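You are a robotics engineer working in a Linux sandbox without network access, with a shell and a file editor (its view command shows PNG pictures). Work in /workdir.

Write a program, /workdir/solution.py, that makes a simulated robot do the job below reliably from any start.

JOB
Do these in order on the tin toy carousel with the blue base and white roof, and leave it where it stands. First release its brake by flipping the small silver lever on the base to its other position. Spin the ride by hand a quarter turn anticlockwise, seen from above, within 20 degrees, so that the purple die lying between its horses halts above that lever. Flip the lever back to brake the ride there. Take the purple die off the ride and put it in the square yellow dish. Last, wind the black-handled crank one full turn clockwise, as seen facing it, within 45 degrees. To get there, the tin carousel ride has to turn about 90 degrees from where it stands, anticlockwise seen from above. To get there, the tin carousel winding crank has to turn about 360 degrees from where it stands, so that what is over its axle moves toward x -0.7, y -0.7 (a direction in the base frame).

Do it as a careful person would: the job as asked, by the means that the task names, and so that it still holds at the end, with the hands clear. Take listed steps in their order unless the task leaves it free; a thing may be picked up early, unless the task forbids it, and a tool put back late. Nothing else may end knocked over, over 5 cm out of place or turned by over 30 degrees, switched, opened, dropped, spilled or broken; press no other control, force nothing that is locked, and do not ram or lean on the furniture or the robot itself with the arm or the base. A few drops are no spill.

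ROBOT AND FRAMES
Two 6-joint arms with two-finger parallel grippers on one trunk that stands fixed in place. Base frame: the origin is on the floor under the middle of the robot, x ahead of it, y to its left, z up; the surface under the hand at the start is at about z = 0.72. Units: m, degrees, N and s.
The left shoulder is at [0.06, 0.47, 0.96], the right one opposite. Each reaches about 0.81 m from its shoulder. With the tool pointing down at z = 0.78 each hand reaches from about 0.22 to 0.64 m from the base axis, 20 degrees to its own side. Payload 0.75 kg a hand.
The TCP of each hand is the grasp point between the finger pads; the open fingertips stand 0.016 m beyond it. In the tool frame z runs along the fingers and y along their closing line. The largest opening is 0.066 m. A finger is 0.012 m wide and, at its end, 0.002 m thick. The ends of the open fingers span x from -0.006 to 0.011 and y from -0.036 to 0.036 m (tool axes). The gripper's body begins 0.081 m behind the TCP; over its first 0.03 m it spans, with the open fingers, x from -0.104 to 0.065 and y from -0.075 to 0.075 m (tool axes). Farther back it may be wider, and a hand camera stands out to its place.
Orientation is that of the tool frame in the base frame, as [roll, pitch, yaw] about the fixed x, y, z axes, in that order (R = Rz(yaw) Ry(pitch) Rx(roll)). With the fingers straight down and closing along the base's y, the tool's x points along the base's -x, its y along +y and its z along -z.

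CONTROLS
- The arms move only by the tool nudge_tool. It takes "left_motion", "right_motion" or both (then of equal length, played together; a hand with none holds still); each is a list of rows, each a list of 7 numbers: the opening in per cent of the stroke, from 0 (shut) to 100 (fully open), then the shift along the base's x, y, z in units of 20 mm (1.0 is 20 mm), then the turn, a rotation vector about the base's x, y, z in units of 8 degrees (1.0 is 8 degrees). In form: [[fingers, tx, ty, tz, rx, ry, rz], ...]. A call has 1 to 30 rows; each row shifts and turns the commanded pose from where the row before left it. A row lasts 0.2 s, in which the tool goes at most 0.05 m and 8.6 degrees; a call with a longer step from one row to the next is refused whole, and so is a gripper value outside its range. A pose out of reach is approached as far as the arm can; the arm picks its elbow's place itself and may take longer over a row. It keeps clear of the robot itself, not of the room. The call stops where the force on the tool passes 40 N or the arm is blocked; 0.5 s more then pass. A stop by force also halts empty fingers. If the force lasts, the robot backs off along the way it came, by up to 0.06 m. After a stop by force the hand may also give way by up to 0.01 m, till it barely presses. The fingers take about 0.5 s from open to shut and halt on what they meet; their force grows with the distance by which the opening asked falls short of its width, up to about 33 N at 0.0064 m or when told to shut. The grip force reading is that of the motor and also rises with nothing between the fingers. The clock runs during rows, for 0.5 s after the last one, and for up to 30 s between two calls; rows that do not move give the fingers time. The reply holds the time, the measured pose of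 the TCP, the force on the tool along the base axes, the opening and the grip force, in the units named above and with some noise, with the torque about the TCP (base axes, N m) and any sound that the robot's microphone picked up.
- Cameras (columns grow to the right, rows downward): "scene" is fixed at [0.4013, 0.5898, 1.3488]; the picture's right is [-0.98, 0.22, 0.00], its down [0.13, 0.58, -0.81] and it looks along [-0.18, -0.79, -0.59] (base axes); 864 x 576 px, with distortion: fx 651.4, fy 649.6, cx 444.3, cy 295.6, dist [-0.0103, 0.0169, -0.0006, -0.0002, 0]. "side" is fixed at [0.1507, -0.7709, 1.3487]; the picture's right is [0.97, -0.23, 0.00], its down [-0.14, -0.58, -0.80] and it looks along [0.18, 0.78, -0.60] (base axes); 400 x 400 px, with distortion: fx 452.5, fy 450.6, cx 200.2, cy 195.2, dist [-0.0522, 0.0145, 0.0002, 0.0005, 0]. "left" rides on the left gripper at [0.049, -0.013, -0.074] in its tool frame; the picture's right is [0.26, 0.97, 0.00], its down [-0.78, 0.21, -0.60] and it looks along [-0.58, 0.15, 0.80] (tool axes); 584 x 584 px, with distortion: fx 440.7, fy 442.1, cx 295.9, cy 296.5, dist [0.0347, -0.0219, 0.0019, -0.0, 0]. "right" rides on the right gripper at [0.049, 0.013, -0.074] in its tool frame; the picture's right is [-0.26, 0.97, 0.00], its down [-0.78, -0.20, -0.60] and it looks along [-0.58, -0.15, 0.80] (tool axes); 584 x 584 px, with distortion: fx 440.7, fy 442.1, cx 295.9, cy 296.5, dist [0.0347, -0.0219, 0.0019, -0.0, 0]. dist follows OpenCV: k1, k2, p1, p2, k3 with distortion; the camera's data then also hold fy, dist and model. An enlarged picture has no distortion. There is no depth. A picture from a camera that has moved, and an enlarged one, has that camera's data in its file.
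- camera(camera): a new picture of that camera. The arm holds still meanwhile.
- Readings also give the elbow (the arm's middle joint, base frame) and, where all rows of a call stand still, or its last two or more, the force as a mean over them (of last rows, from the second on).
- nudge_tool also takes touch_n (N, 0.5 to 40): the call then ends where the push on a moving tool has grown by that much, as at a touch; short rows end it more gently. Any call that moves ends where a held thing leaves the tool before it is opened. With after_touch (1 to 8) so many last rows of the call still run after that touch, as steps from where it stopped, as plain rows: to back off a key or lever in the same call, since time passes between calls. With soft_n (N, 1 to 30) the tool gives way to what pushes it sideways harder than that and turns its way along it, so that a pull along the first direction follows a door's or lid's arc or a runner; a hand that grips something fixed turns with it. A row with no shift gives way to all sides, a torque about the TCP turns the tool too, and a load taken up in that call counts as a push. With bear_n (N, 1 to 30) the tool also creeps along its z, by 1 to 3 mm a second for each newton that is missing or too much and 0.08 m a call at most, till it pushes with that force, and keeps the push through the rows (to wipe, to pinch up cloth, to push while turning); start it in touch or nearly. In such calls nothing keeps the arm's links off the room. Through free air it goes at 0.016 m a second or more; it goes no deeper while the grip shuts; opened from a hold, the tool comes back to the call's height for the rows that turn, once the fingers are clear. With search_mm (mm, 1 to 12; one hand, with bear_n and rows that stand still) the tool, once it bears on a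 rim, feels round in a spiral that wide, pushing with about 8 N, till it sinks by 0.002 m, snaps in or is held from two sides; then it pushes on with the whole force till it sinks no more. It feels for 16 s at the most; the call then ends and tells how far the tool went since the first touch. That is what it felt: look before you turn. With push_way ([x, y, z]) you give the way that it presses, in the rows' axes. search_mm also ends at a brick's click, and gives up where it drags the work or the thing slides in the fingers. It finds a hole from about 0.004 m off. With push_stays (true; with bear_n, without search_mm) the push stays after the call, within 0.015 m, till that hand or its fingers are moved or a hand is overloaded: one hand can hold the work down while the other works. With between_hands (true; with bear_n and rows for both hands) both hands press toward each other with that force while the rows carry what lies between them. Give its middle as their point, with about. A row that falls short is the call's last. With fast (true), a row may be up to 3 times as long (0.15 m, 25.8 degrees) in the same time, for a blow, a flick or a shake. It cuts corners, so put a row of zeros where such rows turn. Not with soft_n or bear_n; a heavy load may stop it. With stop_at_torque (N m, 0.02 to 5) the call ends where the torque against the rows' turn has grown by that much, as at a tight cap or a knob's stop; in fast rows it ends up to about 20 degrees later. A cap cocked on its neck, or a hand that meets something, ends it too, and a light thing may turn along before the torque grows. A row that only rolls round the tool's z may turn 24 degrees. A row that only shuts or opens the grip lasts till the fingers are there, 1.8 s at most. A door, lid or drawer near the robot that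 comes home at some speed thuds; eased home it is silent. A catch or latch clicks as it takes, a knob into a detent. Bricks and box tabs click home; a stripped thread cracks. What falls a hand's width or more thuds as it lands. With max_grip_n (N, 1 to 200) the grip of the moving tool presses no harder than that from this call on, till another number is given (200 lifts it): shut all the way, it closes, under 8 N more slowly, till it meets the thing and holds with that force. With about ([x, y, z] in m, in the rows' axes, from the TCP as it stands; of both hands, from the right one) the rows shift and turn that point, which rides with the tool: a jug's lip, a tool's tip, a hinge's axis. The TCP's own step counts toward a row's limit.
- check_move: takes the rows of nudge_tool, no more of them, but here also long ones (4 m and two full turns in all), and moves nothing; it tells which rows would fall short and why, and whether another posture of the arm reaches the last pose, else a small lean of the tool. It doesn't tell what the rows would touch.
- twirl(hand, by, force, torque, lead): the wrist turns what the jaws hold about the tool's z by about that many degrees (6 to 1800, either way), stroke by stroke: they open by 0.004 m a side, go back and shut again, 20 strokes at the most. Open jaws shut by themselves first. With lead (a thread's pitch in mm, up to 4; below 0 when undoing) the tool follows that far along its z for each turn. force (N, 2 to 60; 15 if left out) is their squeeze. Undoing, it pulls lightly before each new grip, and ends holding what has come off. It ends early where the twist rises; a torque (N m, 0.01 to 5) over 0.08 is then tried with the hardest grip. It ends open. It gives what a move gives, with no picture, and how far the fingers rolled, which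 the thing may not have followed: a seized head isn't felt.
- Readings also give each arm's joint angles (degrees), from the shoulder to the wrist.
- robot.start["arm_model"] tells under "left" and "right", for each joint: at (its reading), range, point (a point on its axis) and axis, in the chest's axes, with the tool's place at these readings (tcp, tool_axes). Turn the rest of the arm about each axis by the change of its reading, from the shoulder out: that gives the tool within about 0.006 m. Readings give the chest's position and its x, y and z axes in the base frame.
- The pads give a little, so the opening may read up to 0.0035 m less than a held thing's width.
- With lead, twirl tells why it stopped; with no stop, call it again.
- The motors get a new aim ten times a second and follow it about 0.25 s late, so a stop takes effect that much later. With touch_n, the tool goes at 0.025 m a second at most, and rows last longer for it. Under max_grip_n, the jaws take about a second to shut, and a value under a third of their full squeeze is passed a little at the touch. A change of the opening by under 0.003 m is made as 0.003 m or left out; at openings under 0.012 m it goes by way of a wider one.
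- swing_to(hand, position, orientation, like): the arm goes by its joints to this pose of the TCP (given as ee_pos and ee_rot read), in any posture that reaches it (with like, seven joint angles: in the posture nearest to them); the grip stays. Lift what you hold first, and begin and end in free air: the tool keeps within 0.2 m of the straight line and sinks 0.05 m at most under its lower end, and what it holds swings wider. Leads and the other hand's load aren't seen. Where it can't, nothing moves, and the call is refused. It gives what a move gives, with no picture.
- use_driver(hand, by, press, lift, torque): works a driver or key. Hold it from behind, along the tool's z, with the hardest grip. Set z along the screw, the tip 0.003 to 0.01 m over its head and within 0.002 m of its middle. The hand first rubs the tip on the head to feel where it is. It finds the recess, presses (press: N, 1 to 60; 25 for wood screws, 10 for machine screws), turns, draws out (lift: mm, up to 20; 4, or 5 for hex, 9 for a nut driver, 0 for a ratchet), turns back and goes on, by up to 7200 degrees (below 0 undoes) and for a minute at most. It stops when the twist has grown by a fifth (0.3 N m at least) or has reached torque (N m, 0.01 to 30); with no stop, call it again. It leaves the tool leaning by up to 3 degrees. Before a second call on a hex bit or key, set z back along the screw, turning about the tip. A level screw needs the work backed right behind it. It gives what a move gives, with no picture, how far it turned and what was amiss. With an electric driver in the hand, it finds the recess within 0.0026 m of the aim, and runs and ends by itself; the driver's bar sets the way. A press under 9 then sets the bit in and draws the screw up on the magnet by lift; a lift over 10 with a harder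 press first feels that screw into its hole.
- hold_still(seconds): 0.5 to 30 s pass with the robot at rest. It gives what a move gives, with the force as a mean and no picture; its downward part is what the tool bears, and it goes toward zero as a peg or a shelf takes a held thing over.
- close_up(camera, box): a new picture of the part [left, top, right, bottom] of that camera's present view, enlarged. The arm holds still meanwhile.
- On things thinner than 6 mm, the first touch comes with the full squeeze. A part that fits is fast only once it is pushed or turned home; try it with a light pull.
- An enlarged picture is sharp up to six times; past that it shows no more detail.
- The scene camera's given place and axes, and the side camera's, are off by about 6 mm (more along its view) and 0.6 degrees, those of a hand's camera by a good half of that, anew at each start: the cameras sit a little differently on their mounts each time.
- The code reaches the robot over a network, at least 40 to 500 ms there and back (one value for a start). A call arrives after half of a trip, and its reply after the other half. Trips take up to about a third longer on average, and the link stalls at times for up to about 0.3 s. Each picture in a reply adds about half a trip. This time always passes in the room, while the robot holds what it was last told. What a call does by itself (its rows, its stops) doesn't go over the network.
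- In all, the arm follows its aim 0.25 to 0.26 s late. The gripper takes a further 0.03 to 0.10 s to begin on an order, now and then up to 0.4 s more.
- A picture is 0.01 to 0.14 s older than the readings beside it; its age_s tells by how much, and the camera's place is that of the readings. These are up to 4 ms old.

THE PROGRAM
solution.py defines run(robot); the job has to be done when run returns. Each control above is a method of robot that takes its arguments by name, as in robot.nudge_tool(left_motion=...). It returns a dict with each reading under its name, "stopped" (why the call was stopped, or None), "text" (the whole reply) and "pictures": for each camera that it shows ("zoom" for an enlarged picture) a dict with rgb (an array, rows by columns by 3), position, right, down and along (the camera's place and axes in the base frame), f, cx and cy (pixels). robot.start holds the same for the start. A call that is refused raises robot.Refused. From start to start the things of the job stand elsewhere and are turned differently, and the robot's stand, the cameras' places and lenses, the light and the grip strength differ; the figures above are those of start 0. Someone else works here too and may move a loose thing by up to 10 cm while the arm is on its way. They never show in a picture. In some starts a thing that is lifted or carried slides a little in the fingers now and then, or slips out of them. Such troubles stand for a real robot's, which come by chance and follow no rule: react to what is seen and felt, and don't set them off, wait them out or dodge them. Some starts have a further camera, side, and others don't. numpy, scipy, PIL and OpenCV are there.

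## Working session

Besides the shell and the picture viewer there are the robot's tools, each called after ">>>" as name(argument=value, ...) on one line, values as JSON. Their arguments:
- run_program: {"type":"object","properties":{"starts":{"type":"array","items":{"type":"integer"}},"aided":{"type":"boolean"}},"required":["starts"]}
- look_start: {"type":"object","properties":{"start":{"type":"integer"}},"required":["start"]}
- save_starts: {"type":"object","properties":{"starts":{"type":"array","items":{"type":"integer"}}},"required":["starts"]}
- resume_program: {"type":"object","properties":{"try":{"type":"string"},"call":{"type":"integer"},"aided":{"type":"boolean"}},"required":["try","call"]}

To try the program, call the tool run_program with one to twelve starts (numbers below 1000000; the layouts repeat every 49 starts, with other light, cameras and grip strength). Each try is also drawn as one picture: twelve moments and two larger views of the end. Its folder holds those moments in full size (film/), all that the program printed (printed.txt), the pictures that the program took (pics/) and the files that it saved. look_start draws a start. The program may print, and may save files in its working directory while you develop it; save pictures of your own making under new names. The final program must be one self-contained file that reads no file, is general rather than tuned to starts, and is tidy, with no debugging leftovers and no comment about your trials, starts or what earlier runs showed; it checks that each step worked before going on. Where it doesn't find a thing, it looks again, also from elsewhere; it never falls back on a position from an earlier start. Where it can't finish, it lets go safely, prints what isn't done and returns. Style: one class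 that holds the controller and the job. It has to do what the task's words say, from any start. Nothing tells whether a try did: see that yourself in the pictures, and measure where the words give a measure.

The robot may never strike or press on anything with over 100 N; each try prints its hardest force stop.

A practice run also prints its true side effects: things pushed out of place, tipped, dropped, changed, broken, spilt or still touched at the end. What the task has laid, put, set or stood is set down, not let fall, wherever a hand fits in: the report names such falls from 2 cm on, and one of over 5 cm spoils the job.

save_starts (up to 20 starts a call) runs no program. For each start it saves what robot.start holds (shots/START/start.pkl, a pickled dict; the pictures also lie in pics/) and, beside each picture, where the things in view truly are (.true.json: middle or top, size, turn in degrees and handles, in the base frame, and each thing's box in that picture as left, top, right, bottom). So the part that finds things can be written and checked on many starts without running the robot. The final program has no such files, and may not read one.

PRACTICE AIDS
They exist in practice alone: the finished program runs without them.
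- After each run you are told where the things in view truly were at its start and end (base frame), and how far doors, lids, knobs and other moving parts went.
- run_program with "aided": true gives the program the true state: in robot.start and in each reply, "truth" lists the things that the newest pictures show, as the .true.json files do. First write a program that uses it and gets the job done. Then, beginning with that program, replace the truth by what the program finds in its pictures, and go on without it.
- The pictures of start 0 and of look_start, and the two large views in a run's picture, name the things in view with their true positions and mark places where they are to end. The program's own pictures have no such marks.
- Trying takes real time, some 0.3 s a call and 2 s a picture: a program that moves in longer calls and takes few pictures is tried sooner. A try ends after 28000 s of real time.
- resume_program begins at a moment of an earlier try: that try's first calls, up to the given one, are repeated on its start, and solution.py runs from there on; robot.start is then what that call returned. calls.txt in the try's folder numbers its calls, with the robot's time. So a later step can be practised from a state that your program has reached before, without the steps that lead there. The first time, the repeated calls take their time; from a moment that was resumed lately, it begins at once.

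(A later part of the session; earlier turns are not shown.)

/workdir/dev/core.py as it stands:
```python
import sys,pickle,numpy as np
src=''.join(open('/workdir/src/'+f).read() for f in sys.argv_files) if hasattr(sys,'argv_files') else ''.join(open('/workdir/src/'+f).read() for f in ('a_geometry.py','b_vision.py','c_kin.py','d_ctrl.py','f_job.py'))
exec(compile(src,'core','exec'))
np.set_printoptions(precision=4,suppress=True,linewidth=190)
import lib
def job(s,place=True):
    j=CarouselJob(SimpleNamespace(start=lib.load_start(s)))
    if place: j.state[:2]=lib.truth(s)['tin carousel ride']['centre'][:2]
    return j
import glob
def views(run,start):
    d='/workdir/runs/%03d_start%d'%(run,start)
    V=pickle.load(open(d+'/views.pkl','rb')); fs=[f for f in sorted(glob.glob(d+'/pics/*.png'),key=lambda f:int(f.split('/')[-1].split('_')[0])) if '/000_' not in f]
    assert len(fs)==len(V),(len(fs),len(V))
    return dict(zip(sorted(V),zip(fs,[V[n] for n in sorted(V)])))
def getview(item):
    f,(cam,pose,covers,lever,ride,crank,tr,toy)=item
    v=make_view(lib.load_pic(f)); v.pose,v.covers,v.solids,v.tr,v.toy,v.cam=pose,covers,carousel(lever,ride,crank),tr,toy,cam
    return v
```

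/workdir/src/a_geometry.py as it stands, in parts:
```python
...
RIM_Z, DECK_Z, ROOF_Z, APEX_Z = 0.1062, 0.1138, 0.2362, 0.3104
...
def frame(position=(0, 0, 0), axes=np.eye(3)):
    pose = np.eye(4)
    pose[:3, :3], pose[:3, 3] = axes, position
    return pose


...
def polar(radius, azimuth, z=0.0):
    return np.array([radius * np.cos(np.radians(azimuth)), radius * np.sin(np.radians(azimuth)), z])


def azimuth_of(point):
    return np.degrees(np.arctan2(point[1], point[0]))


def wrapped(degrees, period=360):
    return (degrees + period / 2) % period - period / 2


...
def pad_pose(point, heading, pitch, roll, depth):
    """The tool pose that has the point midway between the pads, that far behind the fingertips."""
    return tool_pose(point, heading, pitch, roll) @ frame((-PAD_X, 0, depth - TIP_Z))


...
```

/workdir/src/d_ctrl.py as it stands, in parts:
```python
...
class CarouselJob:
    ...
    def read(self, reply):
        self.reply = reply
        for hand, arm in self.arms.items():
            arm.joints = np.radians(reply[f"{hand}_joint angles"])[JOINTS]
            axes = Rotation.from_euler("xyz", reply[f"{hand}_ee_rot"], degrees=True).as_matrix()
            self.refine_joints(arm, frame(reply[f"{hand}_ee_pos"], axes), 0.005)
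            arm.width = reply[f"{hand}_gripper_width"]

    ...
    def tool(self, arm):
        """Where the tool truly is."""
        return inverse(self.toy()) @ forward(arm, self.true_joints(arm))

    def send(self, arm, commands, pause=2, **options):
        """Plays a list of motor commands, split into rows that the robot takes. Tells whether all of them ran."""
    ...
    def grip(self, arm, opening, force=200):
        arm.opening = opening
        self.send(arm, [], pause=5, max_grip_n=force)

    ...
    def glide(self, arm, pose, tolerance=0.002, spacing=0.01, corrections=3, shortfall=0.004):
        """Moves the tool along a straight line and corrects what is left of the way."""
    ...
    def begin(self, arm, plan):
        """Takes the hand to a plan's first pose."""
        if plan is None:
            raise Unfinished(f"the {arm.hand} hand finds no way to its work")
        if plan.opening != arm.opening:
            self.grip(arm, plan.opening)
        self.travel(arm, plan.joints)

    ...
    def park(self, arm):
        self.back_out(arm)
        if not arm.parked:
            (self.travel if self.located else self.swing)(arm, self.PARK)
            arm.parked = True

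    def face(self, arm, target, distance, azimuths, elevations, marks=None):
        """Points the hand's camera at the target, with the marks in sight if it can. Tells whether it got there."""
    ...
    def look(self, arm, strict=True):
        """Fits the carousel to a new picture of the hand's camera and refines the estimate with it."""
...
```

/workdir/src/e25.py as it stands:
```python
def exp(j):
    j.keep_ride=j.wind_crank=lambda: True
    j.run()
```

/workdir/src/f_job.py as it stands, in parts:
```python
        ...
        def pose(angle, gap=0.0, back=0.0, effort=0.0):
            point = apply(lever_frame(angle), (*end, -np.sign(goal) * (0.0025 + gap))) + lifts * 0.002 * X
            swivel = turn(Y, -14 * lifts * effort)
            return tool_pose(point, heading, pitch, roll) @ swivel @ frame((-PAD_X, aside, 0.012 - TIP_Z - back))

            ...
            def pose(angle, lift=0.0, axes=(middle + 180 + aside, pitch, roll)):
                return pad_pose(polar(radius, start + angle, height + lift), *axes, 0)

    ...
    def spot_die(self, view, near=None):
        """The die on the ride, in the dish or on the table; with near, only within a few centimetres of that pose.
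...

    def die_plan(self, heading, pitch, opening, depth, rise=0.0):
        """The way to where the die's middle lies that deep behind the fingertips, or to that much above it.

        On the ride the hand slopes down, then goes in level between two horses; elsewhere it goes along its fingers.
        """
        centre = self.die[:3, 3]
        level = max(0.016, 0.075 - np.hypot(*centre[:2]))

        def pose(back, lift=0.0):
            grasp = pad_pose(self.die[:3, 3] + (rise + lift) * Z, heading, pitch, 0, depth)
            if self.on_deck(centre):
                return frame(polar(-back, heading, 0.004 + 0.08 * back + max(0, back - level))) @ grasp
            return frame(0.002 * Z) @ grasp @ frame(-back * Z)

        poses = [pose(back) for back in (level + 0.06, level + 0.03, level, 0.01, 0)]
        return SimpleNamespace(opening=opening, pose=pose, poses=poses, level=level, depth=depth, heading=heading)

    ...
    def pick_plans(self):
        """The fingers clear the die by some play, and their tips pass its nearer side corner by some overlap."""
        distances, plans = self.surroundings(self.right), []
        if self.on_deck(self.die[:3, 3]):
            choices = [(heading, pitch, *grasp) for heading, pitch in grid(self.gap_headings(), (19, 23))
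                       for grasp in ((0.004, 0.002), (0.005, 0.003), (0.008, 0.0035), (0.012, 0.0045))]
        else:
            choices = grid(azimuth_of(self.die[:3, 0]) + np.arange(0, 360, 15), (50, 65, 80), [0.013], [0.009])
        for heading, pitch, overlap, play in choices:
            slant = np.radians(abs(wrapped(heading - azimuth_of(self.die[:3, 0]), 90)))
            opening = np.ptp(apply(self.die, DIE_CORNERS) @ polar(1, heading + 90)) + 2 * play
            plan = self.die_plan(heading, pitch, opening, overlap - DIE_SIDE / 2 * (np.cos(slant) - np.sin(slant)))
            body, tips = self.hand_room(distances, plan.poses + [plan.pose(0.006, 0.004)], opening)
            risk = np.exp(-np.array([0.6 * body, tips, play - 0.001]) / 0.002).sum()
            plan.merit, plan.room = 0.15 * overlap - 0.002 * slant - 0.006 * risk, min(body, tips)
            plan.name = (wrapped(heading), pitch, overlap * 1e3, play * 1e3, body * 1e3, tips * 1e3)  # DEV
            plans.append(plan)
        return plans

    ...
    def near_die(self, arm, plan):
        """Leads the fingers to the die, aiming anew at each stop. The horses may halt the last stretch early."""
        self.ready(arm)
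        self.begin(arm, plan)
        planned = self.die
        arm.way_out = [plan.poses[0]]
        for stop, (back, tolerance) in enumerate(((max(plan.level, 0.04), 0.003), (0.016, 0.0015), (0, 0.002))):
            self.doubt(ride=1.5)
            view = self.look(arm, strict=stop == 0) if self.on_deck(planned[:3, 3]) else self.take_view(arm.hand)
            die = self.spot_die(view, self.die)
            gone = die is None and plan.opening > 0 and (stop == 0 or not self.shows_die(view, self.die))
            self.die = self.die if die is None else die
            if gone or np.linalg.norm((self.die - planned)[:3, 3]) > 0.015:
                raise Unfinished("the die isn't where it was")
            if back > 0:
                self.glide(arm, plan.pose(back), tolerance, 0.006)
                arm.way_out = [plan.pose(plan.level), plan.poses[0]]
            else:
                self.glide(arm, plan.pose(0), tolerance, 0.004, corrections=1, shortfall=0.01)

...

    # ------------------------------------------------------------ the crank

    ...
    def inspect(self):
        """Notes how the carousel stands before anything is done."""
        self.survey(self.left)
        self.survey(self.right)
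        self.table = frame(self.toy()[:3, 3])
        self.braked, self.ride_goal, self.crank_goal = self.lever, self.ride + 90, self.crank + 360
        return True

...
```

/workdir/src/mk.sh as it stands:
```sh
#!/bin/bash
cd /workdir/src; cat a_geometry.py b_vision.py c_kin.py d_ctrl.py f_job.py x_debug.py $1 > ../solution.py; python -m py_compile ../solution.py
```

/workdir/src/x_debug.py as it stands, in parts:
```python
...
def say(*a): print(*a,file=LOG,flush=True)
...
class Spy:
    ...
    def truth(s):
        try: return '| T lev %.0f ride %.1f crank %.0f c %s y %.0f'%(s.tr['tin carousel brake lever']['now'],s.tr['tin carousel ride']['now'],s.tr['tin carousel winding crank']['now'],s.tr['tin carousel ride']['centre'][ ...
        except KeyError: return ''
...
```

```bash
cd /workdir/src; python - <<'E'
def rep(s,old,new):
    assert s.count(old)==1,(s.count(old),old); return s.replace(old,new)
s=open('f_job.py').read(); o=open('../bak/f_job.py').read()
a,b='    def die_plan(','    # ------------------------------------------------------------ the crank'
s=s[:s.index(a)]+o[o.index(a):o.index(b)]+s[s.index(b):]
open('f_job.py','w').write(s)
E
diff ../bak/f_job.py f_job.py; cat > e26.py <<'E'
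def exp(j):
    j.inspect(); arm=j.left; j.park(j.right)
    j.face(arm,polar(0.05,90,DECK_Z),0.28,[90],(28,36)); j.die=j.spot_die(j.look(arm))
    plan=j.die_plan(-90,21,0.012,0.0045); j.begin(arm,plan)
    def see():
        d=j.spot_die(j.look(arm,strict=False))
        if d is not None: j.die=d
    def go(heading,overlap,play):
        for _ in range(3):
            plan=j.die_plan(heading,19,overlap,play)
            j.grip(arm,0.04); j.glide(arm,plan.pose(0.04),0.004,shortfall=0.02); see()
            plan=j.die_plan(heading,19,overlap,play); j.grip(arm,plan.opening)
            try: j.near_die(arm,plan); return plan
            except Unfinished as e: say('retry',e)
    k=int(1e4*j.robot.start['left_ee_pos'][0]); rng=np.random.default_rng(k)
    for n in range(12):
        slant=(20,26,30,34,38,42)[n%6]; overlap=(0.002,0.004)[n//6]; sg=rng.choice([-1,1])
        h=-90+np.clip(wrapped(azimuth_of(j.die[:3,0])+90,90),-22,22)
        plan=go(h,0.012,0.0045); j.grip(arm,0)
        put=pad_pose(polar(0.088,90,0.1268),-90+sg*slant/2,19,0,plan.depth)
        j.glide(arm,frame(0.003*Z)@put,0.003,shortfall=0.02); j.glide(arm,put,0.002,shortfall=0.02); j.grip(arm,0.034)
        j.glide(arm,frame(polar(0.035,90,0.02))@put,0.004,shortfall=0.02); see()
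        yaw=-90+wrapped(azimuth_of(j.die[:3,0])+90,90)
        h=min([yaw+a*slant+b for a in (-1,1) for b in (-90,0,90)],key=lambda h:abs(h+90))
        plan=go(h,overlap,0.002); before=j.die; tool=j.tool(arm)
        real=overlap+(tool-plan.pose(0))[:3,3]@polar(1,h)
        j.grip(arm,0); w=arm.width; j.send(arm,[],pause=5); w2=arm.width; j.grip(arm,0.034); see()
        print('slant %.0f overlap %.1f w %.1f %.1f moved %.1f'%(abs(wrapped(h-azimuth_of(before[:3,0]),90)),real*1e3,w*1e3,w2*1e3,1e3*(j.die-before)[:3,3]@polar(1,h)))
        j.glide(arm,frame(polar(-0.03,h,0.01))@tool,0.004,shortfall=0.02)
E
./mk.sh e26.py; cd ../dev; python - <<'E'
from core import *
P=[]
for s in range(49):
    T=lib.truth(s); p=np.array(T['game die']['centre'])-T['tin carousel ride']['centre']; P.append((round(np.hypot(*p[:2])*1e3),s,T['tin carousel ride']['centre'][:2]))
print(sorted(P)[-8:])
E
```

```text
212a213,221
>     def ride_views(self):
>         """Pictures of the gaps between the horses: the one at the front, then those at the sides."""
>         yield self.survey(self.right)
>         for arm, azimuth in ((self.right, 270), (self.left, 90)):
>             self.ready(arm)
>             self.park(arm.other)
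>             if self.face(arm, polar(0.05, azimuth, DECK_Z), 0.28, azimuth + np.array([-15, 0, 15]), (28, 36)):
>                 yield self.look(arm, strict=False)
> 
228c237
<             yield self.survey(self.right)
---
>             yield from self.ride_views()
405c414
<         distances, plans, start, opening = self.surroundings(arm, CRANK), [], self.crank, 0.032
---
>         distances, plans, start = self.surroundings(arm, CRANK), [], self.crank
415c424,425
<             body, tips = self.hand_room(distances, poses, opening)
---
>             body, tips = self.hand_room(distances, poses, 0.032)
>             opening = 0.032 + 2 * np.clip(tips - 0.006, 0, 0.004)
[(93, 42, [0.52, 0.0]), (95, 12, [0.52, 0.0]), (96, 38, [0.52, 0.0]), (97, 33, [0.52, -0.1]), (102, 16, [0.52, 0.05]), (103, 3, [0.52, 0.0]), (104, 45, [0.57, -0.05]), (105, 29, [0.57, -0.1])]
```

>>> run_program(starts=[42,12], aided=true)

```text
start 42: the program crashed; ended at 32 s after 20 calls; force stops 0; side effects: none; picture: runs/053_start42/film.png
truly, at the start (base frame, m): tin carousel brake lever middle [0.38, 0.001, 0.763], turned to -0.0 degrees (shut 0.0, open 50.0); tin carousel ride middle [0.52, 0.0, 0.95], turned to 0.0 degrees (shut 0.0, open 360.0); game die middle [0.508, 0.092, 0.843], turned 164.0 degrees; finished badge dish middle [0.396, -0.294, 0.732], turned -68.0 degrees; tin carousel winding crank middle [0.404, 0.116, 0.744], turned to -0.0 degrees (shut 0.0, open 360.0); tin carousel middle [0.52, 0.0, 0.773], turned -135.0 degrees
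truly, at the end (base frame, m): tin carousel brake lever middle [0.38, 0.001, 0.763], turned to -0.0 degrees (shut 0.0, open 50.0); tin carousel ride middle [0.52, 0.0, 0.95], turned to 0.0 degrees (shut 0.0, open 360.0); game die middle [0.508, 0.092, 0.843], turned 164.0 degrees; finished badge dish middle [0.396, -0.294, 0.732], turned -68.0 degrees; tin carousel winding crank middle [0.404, 0.116, 0.744], turned to -0.0 degrees (shut 0.0, open 360.0); tin carousel middle [0.52, 0.0, 0.773], turned -135.0 degrees; toy van middle [0.78, 0.195, 0.839], turned -7.0 degrees; toy truck middle [0.78, 0.07, 0.837], turned 8.0 degrees; owl figurine middle [0.89, 0.225, 0.981], turned -73.0 degrees; toy robot middle [0.89, 0.33, 0.974], turned -104.0 degrees; toy car middle [0.78, -0.055, 0.835], turned 4.0 degrees; toy truck middle [0.33, -0.56, 0.733], turned -140.0 degrees; cat figurine middle [0.89, 0.015, 0.965], turned -75.0 degrees; toy robot middle [0.36, -0.72, 0.786], turned -90.0 degrees
truly, parts that move: tin carousel brake lever turns from 0 (shut) to 50 (open) degrees: -0 at the start, -0 to -0 on the way, -0 at the end; tin carousel ride turns from 0 (shut) to 360 (open) degrees: 0 at the start, 0 to 0 on the way, 0 at the end; tin carousel winding crank turns from 0 (shut) to 360 (open) degrees: -0 at the start, -0 to -0 on the way, -0 at the end
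cpu 6
Traceback (most recent call last):
  File "solution.py", line 1664, in run
    try: exp(j)
         ~~~^^^
  File "solution.py", line 1669, in exp
    plan=j.die_plan(-90,21,0.012,0.0045); j.begin(arm,plan)
                                          ~~~~~~~^^^^^^^^^^
  File "solution.py", line 805, in begin
    self.travel(arm, plan.joints)
                     ^^^^^^^^^^^
AttributeError: 'types.SimpleNamespace' object has no attribute 'joints'

start 12: the program crashed; ended at 29 s after 19 calls; force stops 0; side effects: none; picture: runs/053_start12/film.png
truly, at the start (base frame, m): tin carousel brake lever middle [0.38, 0.001, 0.763], turned to -0.0 degrees (shut 0.0, open 50.0); tin carousel ride middle [0.52, 0.0, 0.95], turned to 0.0 degrees (shut 0.0, open 360.0); game die middle [0.532, 0.094, 0.843], turned -89.0 degrees; finished badge dish middle [0.434, -0.404, 0.732], turned -63.0 degrees; tin carousel winding crank middle [0.404, 0.116, 0.744], turned to -0.0 degrees (shut 0.0, open 360.0); tin carousel middle [0.52, 0.0, 0.773], turned -135.0 degrees
truly, at the end (base frame, m): tin carousel brake lever middle [0.38, 0.001, 0.763], turned to -0.0 degrees (shut 0.0, open 50.0); tin carousel ride middle [0.52, 0.0, 0.95], turned to 0.0 degrees (shut 0.0, open 360.0); game die middle [0.532, 0.094, 0.843], turned -89.0 degrees; finished badge dish middle [0.434, -0.404, 0.732], turned -63.0 degrees; tin carousel winding crank middle [0.404, 0.116, 0.744], turned to -0.0 degrees (shut 0.0, open 360.0); tin carousel middle [0.52, 0.0, 0.773], turned -135.0 degrees; toy van middle [0.78, 0.195, 0.839], turned -7.0 degrees; toy truck middle [0.78, 0.07, 0.837], turned 8.0 degrees; horse figurine middle [0.882, 0.121, 0.976], turned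 -94.0 degrees; toy car middle [0.78, -0.055, 0.835], turned 4.0 degrees; toy truck middle [0.33, -0.56, 0.733], turned -140.0 degrees; cat figurine middle [0.89, 0.015, 0.965], turned -75.0 degrees
truly, parts that move: tin carousel brake lever turns from 0 (shut) to 50 (open) degrees: -0 at the start, -0 to -0 on the way, -0 at the end; tin carousel ride turns from 0 (shut) to 360 (open) degrees: 0 at the start, 0 to 0 on the way, 0 at the end; tin carousel winding crank turns from 0 (shut) to 360 (open) degrees: -0 at the start, -0 to -0 on the way, -0 at the end
cpu 6
Traceback (most recent call last):
  File "solution.py", line 1664, in run
    try: exp(j)
         ~~~^^^
  File "solution.py", line 1669, in exp
    plan=j.die_plan(-90,21,0.012,0.0045); j.begin(arm,plan)
                                          ~~~~~~~^^^^^^^^^^
  File "solution.py", line 805, in begin
    self.travel(arm, plan.joints)
                     ^^^^^^^^^^^
AttributeError: 'types.SimpleNamespace' object has no attribute 'joints'
```

```bash
cd /workdir/src; sed -i 's/plan=j.die_plan(-90,21,0.012,0.0045); j.begin(arm,plan)/plan=j.die_plan(-90,21,0.012,0.0045); plan.merit=0; j.begin(arm,j.choose(arm,[plan]))/' e26.py; ./mk.sh e26.py
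```

```text
(no output)
```

>>> run_program(starts=[42,33], aided=true)

```text
start 42: the program ran to its end; ended at 727 s after 455 calls; force stops 0; side effects: none; picture: runs/054_start42/film.png
truly, at the start (base frame, m): tin carousel brake lever middle [0.38, 0.001, 0.763], turned to -0.0 degrees (shut 0.0, open 50.0); tin carousel ride middle [0.52, 0.0, 0.95], turned to 0.0 degrees (shut 0.0, open 360.0); game die middle [0.508, 0.092, 0.843], turned 164.0 degrees; finished badge dish middle [0.396, -0.294, 0.732], turned -68.0 degrees; tin carousel winding crank middle [0.404, 0.116, 0.744], turned to -0.0 degrees (shut 0.0, open 360.0); tin carousel middle [0.52, 0.0, 0.773], turned -135.0 degrees
truly, at the end (base frame, m): tin carousel brake lever middle [0.38, 0.001, 0.763], turned to -0.0 degrees (shut 0.0, open 50.0); tin carousel ride middle [0.52, 0.0, 0.95], turned to -4.1 degrees (shut 0.0, open 360.0); game die middle [0.524, 0.088, 0.843], turned 158.0 degrees; finished badge dish middle [0.396, -0.294, 0.732], turned -68.0 degrees; tin carousel winding crank middle [0.404, 0.116, 0.744], turned to -0.0 degrees (shut 0.0, open 360.0); tin carousel middle [0.52, 0.0, 0.773], turned -135.0 degrees; toy van middle [0.78, 0.195, 0.839], turned -7.0 degrees; toy truck middle [0.78, 0.07, 0.837], turned 8.0 degrees; toy car middle [0.78, -0.055, 0.835], turned 4.0 degrees; owl figurine middle [0.89, 0.225, 0.981], turned -73.0 degrees; cat figurine middle [0.89, 0.015, 0.965], turned -75.0 degrees; toy truck middle [0.33, -0.56, 0.733], turned -140.0 degrees; toy van middle [0.78, -0.18, 0.839], turned 8.0 degrees; toy robot middle [0.89, 0.33, 0.974], turned -104.0 degrees; duck figurine middle [0.887, -0.091, 0.959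], turned -83.0 degrees; toy robot middle [0.36, -0.72, 0.786], turned -90.0 degrees
truly, parts that move: tin carousel brake lever turns from 0 (shut) to 50 (open) degrees: -0 at the start, -0 to -0 on the way, -0 at the end; tin carousel ride turns from 0 (shut) to 360 (open) degrees: 0 at the start, -8.4 to 0 on the way, -4.1 at the end; tin carousel winding crank turns from 0 (shut) to 360 (open) degrees: -0 at the start, -0 to -0 on the way, -0 at the end
slant 19 overlap 2.5 w 16.9 16.9 moved 5.1
slant 25 overlap 1.7 w 16.9 16.9 moved 6.0
slant 29 overlap 1.9 w 16.9 16.9 moved 6.8
slant 34 overlap 1.9 w 0.0 0.0 moved 20.0
slant 40 overlap 1.8 w 0.0 0.0 moved 30.5
slant 42 overlap 3.5 w 24.1 24.1 moved 0.8
slant 19 overlap 4.7 w 17.0 17.0 moved 4.3
slant 25 overlap 3.7 w 17.0 17.0 moved 6.7
slant 28 overlap 3.7 w 17.0 17.0 moved 6.1
slant 31 overlap 3.5 w 17.2 17.2 moved 5.6
slant 38 overlap 3.8 w 16.8 16.8 moved 8.5
slant 41 overlap 3.7 w 24.1 24.1 moved 1.0
cpu 57

start 33: the program crashed; ended at 89 s after 62 calls; force stops 0; side effects: none; picture: runs/054_start33/film.png
truly, at the start (base frame, m): tin carousel brake lever middle [0.38, -0.099, 0.763], turned to -0.0 degrees (shut 0.0, open 50.0); tin carousel ride middle [0.52, -0.1, 0.95], turned to 0.0 degrees (shut 0.0, open 360.0); game die middle [0.533, -0.004, 0.843], turned 7.0 degrees; finished badge dish middle [0.535, -0.45, 0.732], turned -170.0 degrees; tin carousel winding crank middle [0.404, 0.016, 0.744], turned to -0.0 degrees (shut 0.0, open 360.0); tin carousel middle [0.52, -0.1, 0.773], turned -135.0 degrees
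truly, at the end (base frame, m): tin carousel brake lever middle [0.38, -0.099, 0.763], turned to -0.0 degrees (shut 0.0, open 50.0); tin carousel ride middle [0.52, -0.1, 0.95], turned to -0.1 degrees (shut 0.0, open 360.0); game die middle [0.507, -0.049, 0.843], turned -38.0 degrees; finished badge dish middle [0.535, -0.45, 0.732], turned -170.0 degrees; tin carousel winding crank middle [0.404, 0.016, 0.744], turned to -0.0 degrees (shut 0.0, open 360.0); tin carousel middle [0.52, -0.1, 0.773], turned -135.0 degrees; toy van middle [0.78, 0.095, 0.839], turned -7.0 degrees; toy truck middle [0.78, -0.03, 0.837], turned 8.0 degrees; toy car middle [0.78, 0.22, 0.835], turned 6.0 degrees; toy car middle [0.78, -0.155, 0.835], turned 4.0 degrees; horse figurine middle [0.882, 0.021, 0.976], turned -94.0 degrees; owl figurine middle [0.89, 0.125, 0.981], turned -73.0 degrees; cat figurine middle [0.89, -0.085, 0.965], turned -75.0 degrees; toy van middle [0.78, -0.28, 0.839], turned 8.0 degrees; toy robot middle [0.89, 0.23, 0.974], turned -104.0 degrees
truly, parts that move: tin carousel brake lever turns from 0 (shut) to 50 (open) degrees: -0 at the start, -0 to -0 on the way, -0 at the end; tin carousel ride turns from 0 (shut) to 360 (open) degrees: 0 at the start, -0.2 to 0 on the way, -0.1 at the end; tin carousel winding crank turns from 0 (shut) to 360 (open) degrees: -0 at the start, -0 to -0 on the way, -0 at the end
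slant 19 overlap 2.1 w 0.0 0.0 moved 35.6
cpu 10
Traceback (most recent call last):
  File "solution.py", line 1664, in run
    try: exp(j)
         ~~~^^^
  File "solution.py", line 1684, in exp
    plan=go(h,0.012,0.0045); j.grip(arm,0)
  File "solution.py", line 1676, in go
    j.grip(arm,0.04); j.glide(arm,plan.pose(0.04),0.004,shortfall=0.02); see()
                      ~~~~~~~^^^^^^^^^^^^^^^^^^^^^^^^^^^^^^^^^^^^^^^^^^
  File "solution.py", line 1637, in glide
    try: super().glide(arm,pose,*a,**k)
         ~~~~~~~~~~~~~^^^^^^^^^^^^^^^^^
  File "solution.py", line 659, in glide
    if not self.follow(arm, poses):
           ~~~~~~~~~~~^^^^^^^^^^^^
  File "solution.py", line 1640, in follow
    r=super().follow(arm,poses,pushes)
  File "solution.py", line 637, in follow
    raise Unfinished(f"the {arm.hand} arm can't reach")
<run_path>.Unfinished: the left arm can't reach
```

```bash
cd /workdir/src; python - <<'E'
def rep(s,old,new):
    assert s.count(old)==1,(s.count(old),old); return s.replace(old,new)
s=open('f_job.py').read()
s=rep(s,"((0.004, 0.002), (0.005, 0.003), (0.008, 0.0035), (0.012, 0.0045))","((0.005, 0.0018), (0.006, 0.003), (0.008, 0.0035), (0.012, 0.0045))")
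s=rep(s,'''        planned = self.die
        arm.way_out = [plan.poses[0]]
        for stop, (back, tolerance) in enumerate(((max(plan.level, 0.04), 0.003), (0.016, 0.0015), (0, 0.002))):
''','''        planned, stops = self.die, ((max(plan.level, 0.04), 0.003), (0.016, 0.0015), (0, 0.003), (0, 0.002))
        arm.way_out = [plan.poses[0]]
        for stop, (back, tolerance) in enumerate(stops):
''')
open('f_job.py','w').write(s)
E
./mk.sh e25.py
```

```text
(no output)
```

>>> run_program(starts=[507,527,533,520,529,531,509], aided=true)

```text
start 507: the program ran to its end; ended at 384 s after 206 calls; force stops 0; side effects: none; picture: runs/055_start507/film.png
truly, at the start (base frame, m): tin carousel brake lever middle [0.38, 0.051, 0.763], turned to -0.0 degrees (shut 0.0, open 50.0); tin carousel ride middle [0.52, 0.05, 0.95], turned to 0.0 degrees (shut 0.0, open 360.0); game die middle [0.51, 0.074, 0.843], turned -145.0 degrees; finished badge dish middle [0.387, -0.341, 0.732], turned 43.0 degrees; tin carousel winding crank middle [0.404, 0.166, 0.744], turned to -0.0 degrees (shut 0.0, open 360.0); tin carousel middle [0.52, 0.05, 0.773], turned -135.0 degrees
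truly, at the end (base frame, m): tin carousel brake lever middle [0.371, 0.064, 0.763], turned to -0.0 degrees (shut 0.0, open 50.0); tin carousel ride middle [0.511, 0.061, 0.95], turned to 91.8 degrees (shut 0.0, open 360.0); game die middle [0.498, 0.042, 0.843], turned -30.0 degrees; finished badge dish middle [0.387, -0.341, 0.732], turned 43.0 degrees; tin carousel winding crank middle [0.395, 0.178, 0.744], turned to -0.0 degrees (shut 0.0, open 360.0); toy truck middle [0.33, -0.51, 0.733], turned -140.0 degrees; toy robot middle [0.36, -0.67, 0.786], turned -90.0 degrees
truly, parts that move: tin carousel brake lever turns from 0 (shut) to 50 (open) degrees: -0 at the start, -0 to 50 on the way, -0 at the end; tin carousel ride turns from 0 (shut) to 360 (open) degrees: 0 at the start, -1.7 to 99.1 on the way, 91.8 at the end; tin carousel winding crank turns from 0 (shut) to 360 (open) degrees: -0 at the start, -0 to -0 on the way, -0 at the end
Setback in putting the die in the dish: the die isn't in the fingers
Setback in putting the die in the dish: the die isn't in the fingers
Setback in putting the die in the dish: the right hand is held back
Setback in putting the die in the dish: no hand gets at the die
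Setback in putting the die in the dish: no hand gets at the die
Setback in putting the die in the dish: no hand gets at the die
Not done: putting the die in the dish, checking the ride, winding the crank, checking the ride again
cpu 67

start 527: the program ran to its end; ended at 297 s after 165 calls; force stops 0; side effects: none; picture: runs/055_start527/film.png
truly, at the start (base frame, m): tin carousel brake lever middle [0.38, 0.051, 0.763], turned to -0.0 degrees (shut 0.0, open 50.0); tin carousel ride middle [0.52, 0.05, 0.95], turned to 0.0 degrees (shut 0.0, open 360.0); game die middle [0.503, 0.08, 0.843], turned -42.0 degrees; finished badge dish middle [0.548, -0.294, 0.732], turned 129.0 degrees; tin carousel winding crank middle [0.404, 0.166, 0.744], turned to -0.0 degrees (shut 0.0, open 360.0); tin carousel middle [0.52, 0.05, 0.773], turned -135.0 degrees
truly, at the end (base frame, m): tin carousel brake lever middle [0.38, 0.052, 0.763], turned to -0.0 degrees (shut 0.0, open 50.0); tin carousel ride middle [0.52, 0.05, 0.95], turned to 89.0 degrees (shut 0.0, open 360.0); game die middle [0.548, -0.293, 0.733], turned 38.0 degrees; finished badge dish middle [0.548, -0.294, 0.732], turned 129.0 degrees; tin carousel winding crank middle [0.404, 0.166, 0.744], turned to -0.0 degrees (shut 0.0, open 360.0); toy truck middle [0.33, -0.51, 0.733], turned -140.0 degrees; toy robot middle [0.36, -0.67, 0.786], turned -90.0 degrees
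truly, parts that move: tin carousel brake lever turns from 0 (shut) to 50 (open) degrees: -0 at the start, -0 to 50 on the way, -0 at the end; tin carousel ride turns from 0 (shut) to 360 (open) degrees: 0 at the start, -1.5 to 90.9 on the way, 89 at the end; tin carousel winding crank turns from 0 (shut) to 360 (open) degrees: -0 at the start, -0 to -0 on the way, -0 at the end
The job is done.
cpu 40

start 533: the program ran to its end; ended at 257 s after 151 calls; force stops 0; side effects: none; picture: runs/055_start533/film.png
truly, at the start (base frame, m): tin carousel brake lever middle [0.38, -0.099, 0.763], turned to -0.0 degrees (shut 0.0, open 50.0); tin carousel ride middle [0.52, -0.1, 0.95], turned to 0.0 degrees (shut 0.0, open 360.0); game die middle [0.521, -0.071, 0.843], turned -91.0 degrees; finished badge dish middle [0.528, -0.43, 0.732], turned 136.0 degrees; tin carousel winding crank middle [0.404, 0.016, 0.744], turned to -0.0 degrees (shut 0.0, open 360.0); tin carousel middle [0.52, -0.1, 0.773], turned -135.0 degrees
truly, at the end (base frame, m): tin carousel brake lever middle [0.387, -0.1, 0.763], turned to -0.0 degrees (shut 0.0, open 50.0); tin carousel ride middle [0.527, -0.099, 0.95], turned to 93.7 degrees (shut 0.0, open 360.0); game die middle [0.531, -0.42, 0.733], turned -20.0 degrees; finished badge dish middle [0.529, -0.43, 0.732], turned 136.0 degrees; tin carousel winding crank middle [0.409, 0.015, 0.744], turned to 0.0 degrees (shut 0.0, open 360.0)
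truly, parts that move: tin carousel brake lever turns from 0 (shut) to 50 (open) degrees: -0 at the start, -0 to 50 on the way, -0 at the end; tin carousel ride turns from 0 (shut) to 360 (open) degrees: 0 at the start, -0.9 to 93.7 on the way, 93.7 at the end; tin carousel winding crank turns from 0 (shut) to 360 (open) degrees: -0 at the start, -0 to -0 on the way, 0 at the end
The job is done.
cpu 38

start 520: the program ran to its end; ended at 235 s after 138 calls; force stops 0; side effects: none; picture: runs/055_start520/film.png
truly, at the start (base frame, m): tin carousel brake lever middle [0.38, -0.049, 0.763], turned to -0.0 degrees (shut 0.0, open 50.0); tin carousel ride middle [0.52, -0.05, 0.95], turned to 0.0 degrees (shut 0.0, open 360.0); game die middle [0.518, -0.018, 0.843], turned -140.0 degrees; finished badge dish middle [0.469, -0.416, 0.732], turned -95.0 degrees; tin carousel winding crank middle [0.404, 0.066, 0.744], turned to -0.0 degrees (shut 0.0, open 360.0); tin carousel middle [0.52, -0.05, 0.773], turned -135.0 degrees
truly, at the end (base frame, m): tin carousel brake lever middle [0.381, -0.049, 0.763], turned to -0.0 degrees (shut 0.0, open 50.0); tin carousel ride middle [0.521, -0.05, 0.95], turned to 89.4 degrees (shut 0.0, open 360.0); game die middle [0.466, -0.407, 0.733], turned -80.0 degrees; finished badge dish middle [0.471, -0.416, 0.732], turned -95.0 degrees; tin carousel winding crank middle [0.405, 0.066, 0.744], turned to 0.0 degrees (shut 0.0, open 360.0); toy truck middle [0.33, -0.61, 0.733], turned -140.0 degrees
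truly, parts that move: tin carousel brake lever turns from 0 (shut) to 50 (open) degrees: -0 at the start, -0 to 50 on the way, -0 at the end; tin carousel ride turns from 0 (shut) to 360 (open) degrees: 0 at the start, -1.4 to 89.4 on the way, 89.4 at the end; tin carousel winding crank turns from 0 (shut) to 360 (open) degrees: -0 at the start, -0 to -0 on the way, 0 at the end
The job is done.
cpu 31

start 529: the program ran to its end; ended at 203 s after 135 calls; force stops 0; side effects: none; picture: runs/055_start529/film.png
truly, at the start (base frame, m): tin carousel brake lever middle [0.38, 0.001, 0.763], turned to -0.0 degrees (shut 0.0, open 50.0); tin carousel ride middle [0.52, 0.0, 0.95], turned to 0.0 degrees (shut 0.0, open 360.0); game die middle [0.538, 0.042, 0.843], turned -18.0 degrees; finished badge dish middle [0.356, -0.307, 0.732], turned 64.0 degrees; tin carousel winding crank middle [0.404, 0.116, 0.744], turned to -0.0 degrees (shut 0.0, open 360.0); tin carousel middle [0.52, 0.0, 0.773], turned -135.0 degrees
truly, at the end (base frame, m): tin carousel brake lever middle [0.383, 0.002, 0.763], turned to -0.0 degrees (shut 0.0, open 50.0); tin carousel ride middle [0.523, 0.001, 0.95], turned to 87.6 degrees (shut 0.0, open 360.0); game die middle [0.364, -0.31, 0.733], turned 50.0 degrees; finished badge dish middle [0.359, -0.309, 0.732], turned 64.0 degrees; tin carousel winding crank middle [0.407, 0.117, 0.744], turned to -0.0 degrees (shut 0.0, open 360.0); toy truck middle [0.33, -0.56, 0.733], turned -140.0 degrees; toy robot middle [0.36, -0.72, 0.786], turned -90.0 degrees
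truly, parts that move: tin carousel brake lever turns from 0 (shut) to 50 (open) degrees: -0 at the start, -0 to 50 on the way, -0 at the end; tin carousel ride turns from 0 (shut) to 360 (open) degrees: 0 at the start, -1.2 to 87.6 on the way, 87.6 at the end; tin carousel winding crank turns from 0 (shut) to 360 (open) degrees: -0 at the start, -0 to -0 on the way, -0 at the end
The job is done.
cpu 30

start 531: the program ran to its end; ended at 237 s after 144 calls; force stops 0; side effects: none; picture: runs/055_start531/film.png
truly, at the start (base frame, m): tin carousel brake lever middle [0.43, -0.049, 0.763], turned to -0.0 degrees (shut 0.0, open 50.0); tin carousel ride middle [0.57, -0.05, 0.95], turned to 0.0 degrees (shut 0.0, open 360.0); game die middle [0.586, -0.014, 0.843], turned -5.0 degrees; finished badge dish middle [0.399, -0.342, 0.732], turned -83.0 degrees; tin carousel winding crank middle [0.454, 0.066, 0.744], turned to -0.0 degrees (shut 0.0, open 360.0); tin carousel middle [0.57, -0.05, 0.773], turned -135.0 degrees
truly, at the end (base frame, m): tin carousel brake lever middle [0.43, -0.049, 0.763], turned to 0.0 degrees (shut 0.0, open 50.0); tin carousel ride middle [0.57, -0.05, 0.95], turned to 88.8 degrees (shut 0.0, open 360.0); game die middle [0.395, -0.335, 0.733], turned 69.0 degrees; finished badge dish middle [0.4, -0.342, 0.732], turned -83.0 degrees; tin carousel winding crank middle [0.454, 0.066, 0.744], turned to -0.0 degrees (shut 0.0, open 360.0); toy truck middle [0.38, -0.61, 0.733], turned -140.0 degrees
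truly, parts that move: tin carousel brake lever turns from 0 (shut) to 50 (open) degrees: -0 at the start, -0 to 50 on the way, 0 at the end; tin carousel ride turns from 0 (shut) to 360 (open) degrees: 0 at the start, -0.7 to 89.7 on the way, 88.8 at the end; tin carousel winding crank turns from 0 (shut) to 360 (open) degrees: -0 at the start, -0 to -0 on the way, -0 at the end
The job is done.
cpu 34

start 509: the program ran to its end; ended at 228 s after 134 calls; force stops 0; side effects: none; picture: runs/055_start509/film.png
truly, at the start (base frame, m): tin carousel brake lever middle [0.33, -0.049, 0.763], turned to -0.0 degrees (shut 0.0, open 50.0); tin carousel ride middle [0.47, -0.05, 0.95], turned to 0.0 degrees (shut 0.0, open 360.0); game die middle [0.487, -0.014, 0.843], turned -163.0 degrees; finished badge dish middle [0.427, -0.382, 0.732], turned -18.0 degrees; tin carousel winding crank middle [0.354, 0.066, 0.744], turned to -0.0 degrees (shut 0.0, open 360.0); tin carousel middle [0.47, -0.05, 0.773], turned -135.0 degrees
truly, at the end (base frame, m): tin carousel brake lever middle [0.33, -0.049, 0.763], turned to -0.0 degrees (shut 0.0, open 50.0); tin carousel ride middle [0.47, -0.05, 0.95], turned to 93.7 degrees (shut 0.0, open 360.0); game die middle [0.428, -0.38, 0.733], turned -110.0 degrees; finished badge dish middle [0.427, -0.382, 0.732], turned -18.0 degrees; tin carousel winding crank middle [0.354, 0.066, 0.744], turned to 0.0 degrees (shut 0.0, open 360.0); toy truck middle [0.28, -0.61, 0.733], turned -140.0 degrees
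truly, parts that move: tin carousel brake lever turns from 0 (shut) to 50 (open) degrees: -0 at the start, -0 to 50 on the way, -0 at the end; tin carousel ride turns from 0 (shut) to 360 (open) degrees: 0 at the start, -1.6 to 93.7 on the way, 93.7 at the end; tin carousel winding crank turns from 0 (shut) to 360 (open) degrees: -0 at the start, -0 to -0 on the way, 0 at the end
The job is done.
cpu 32
```

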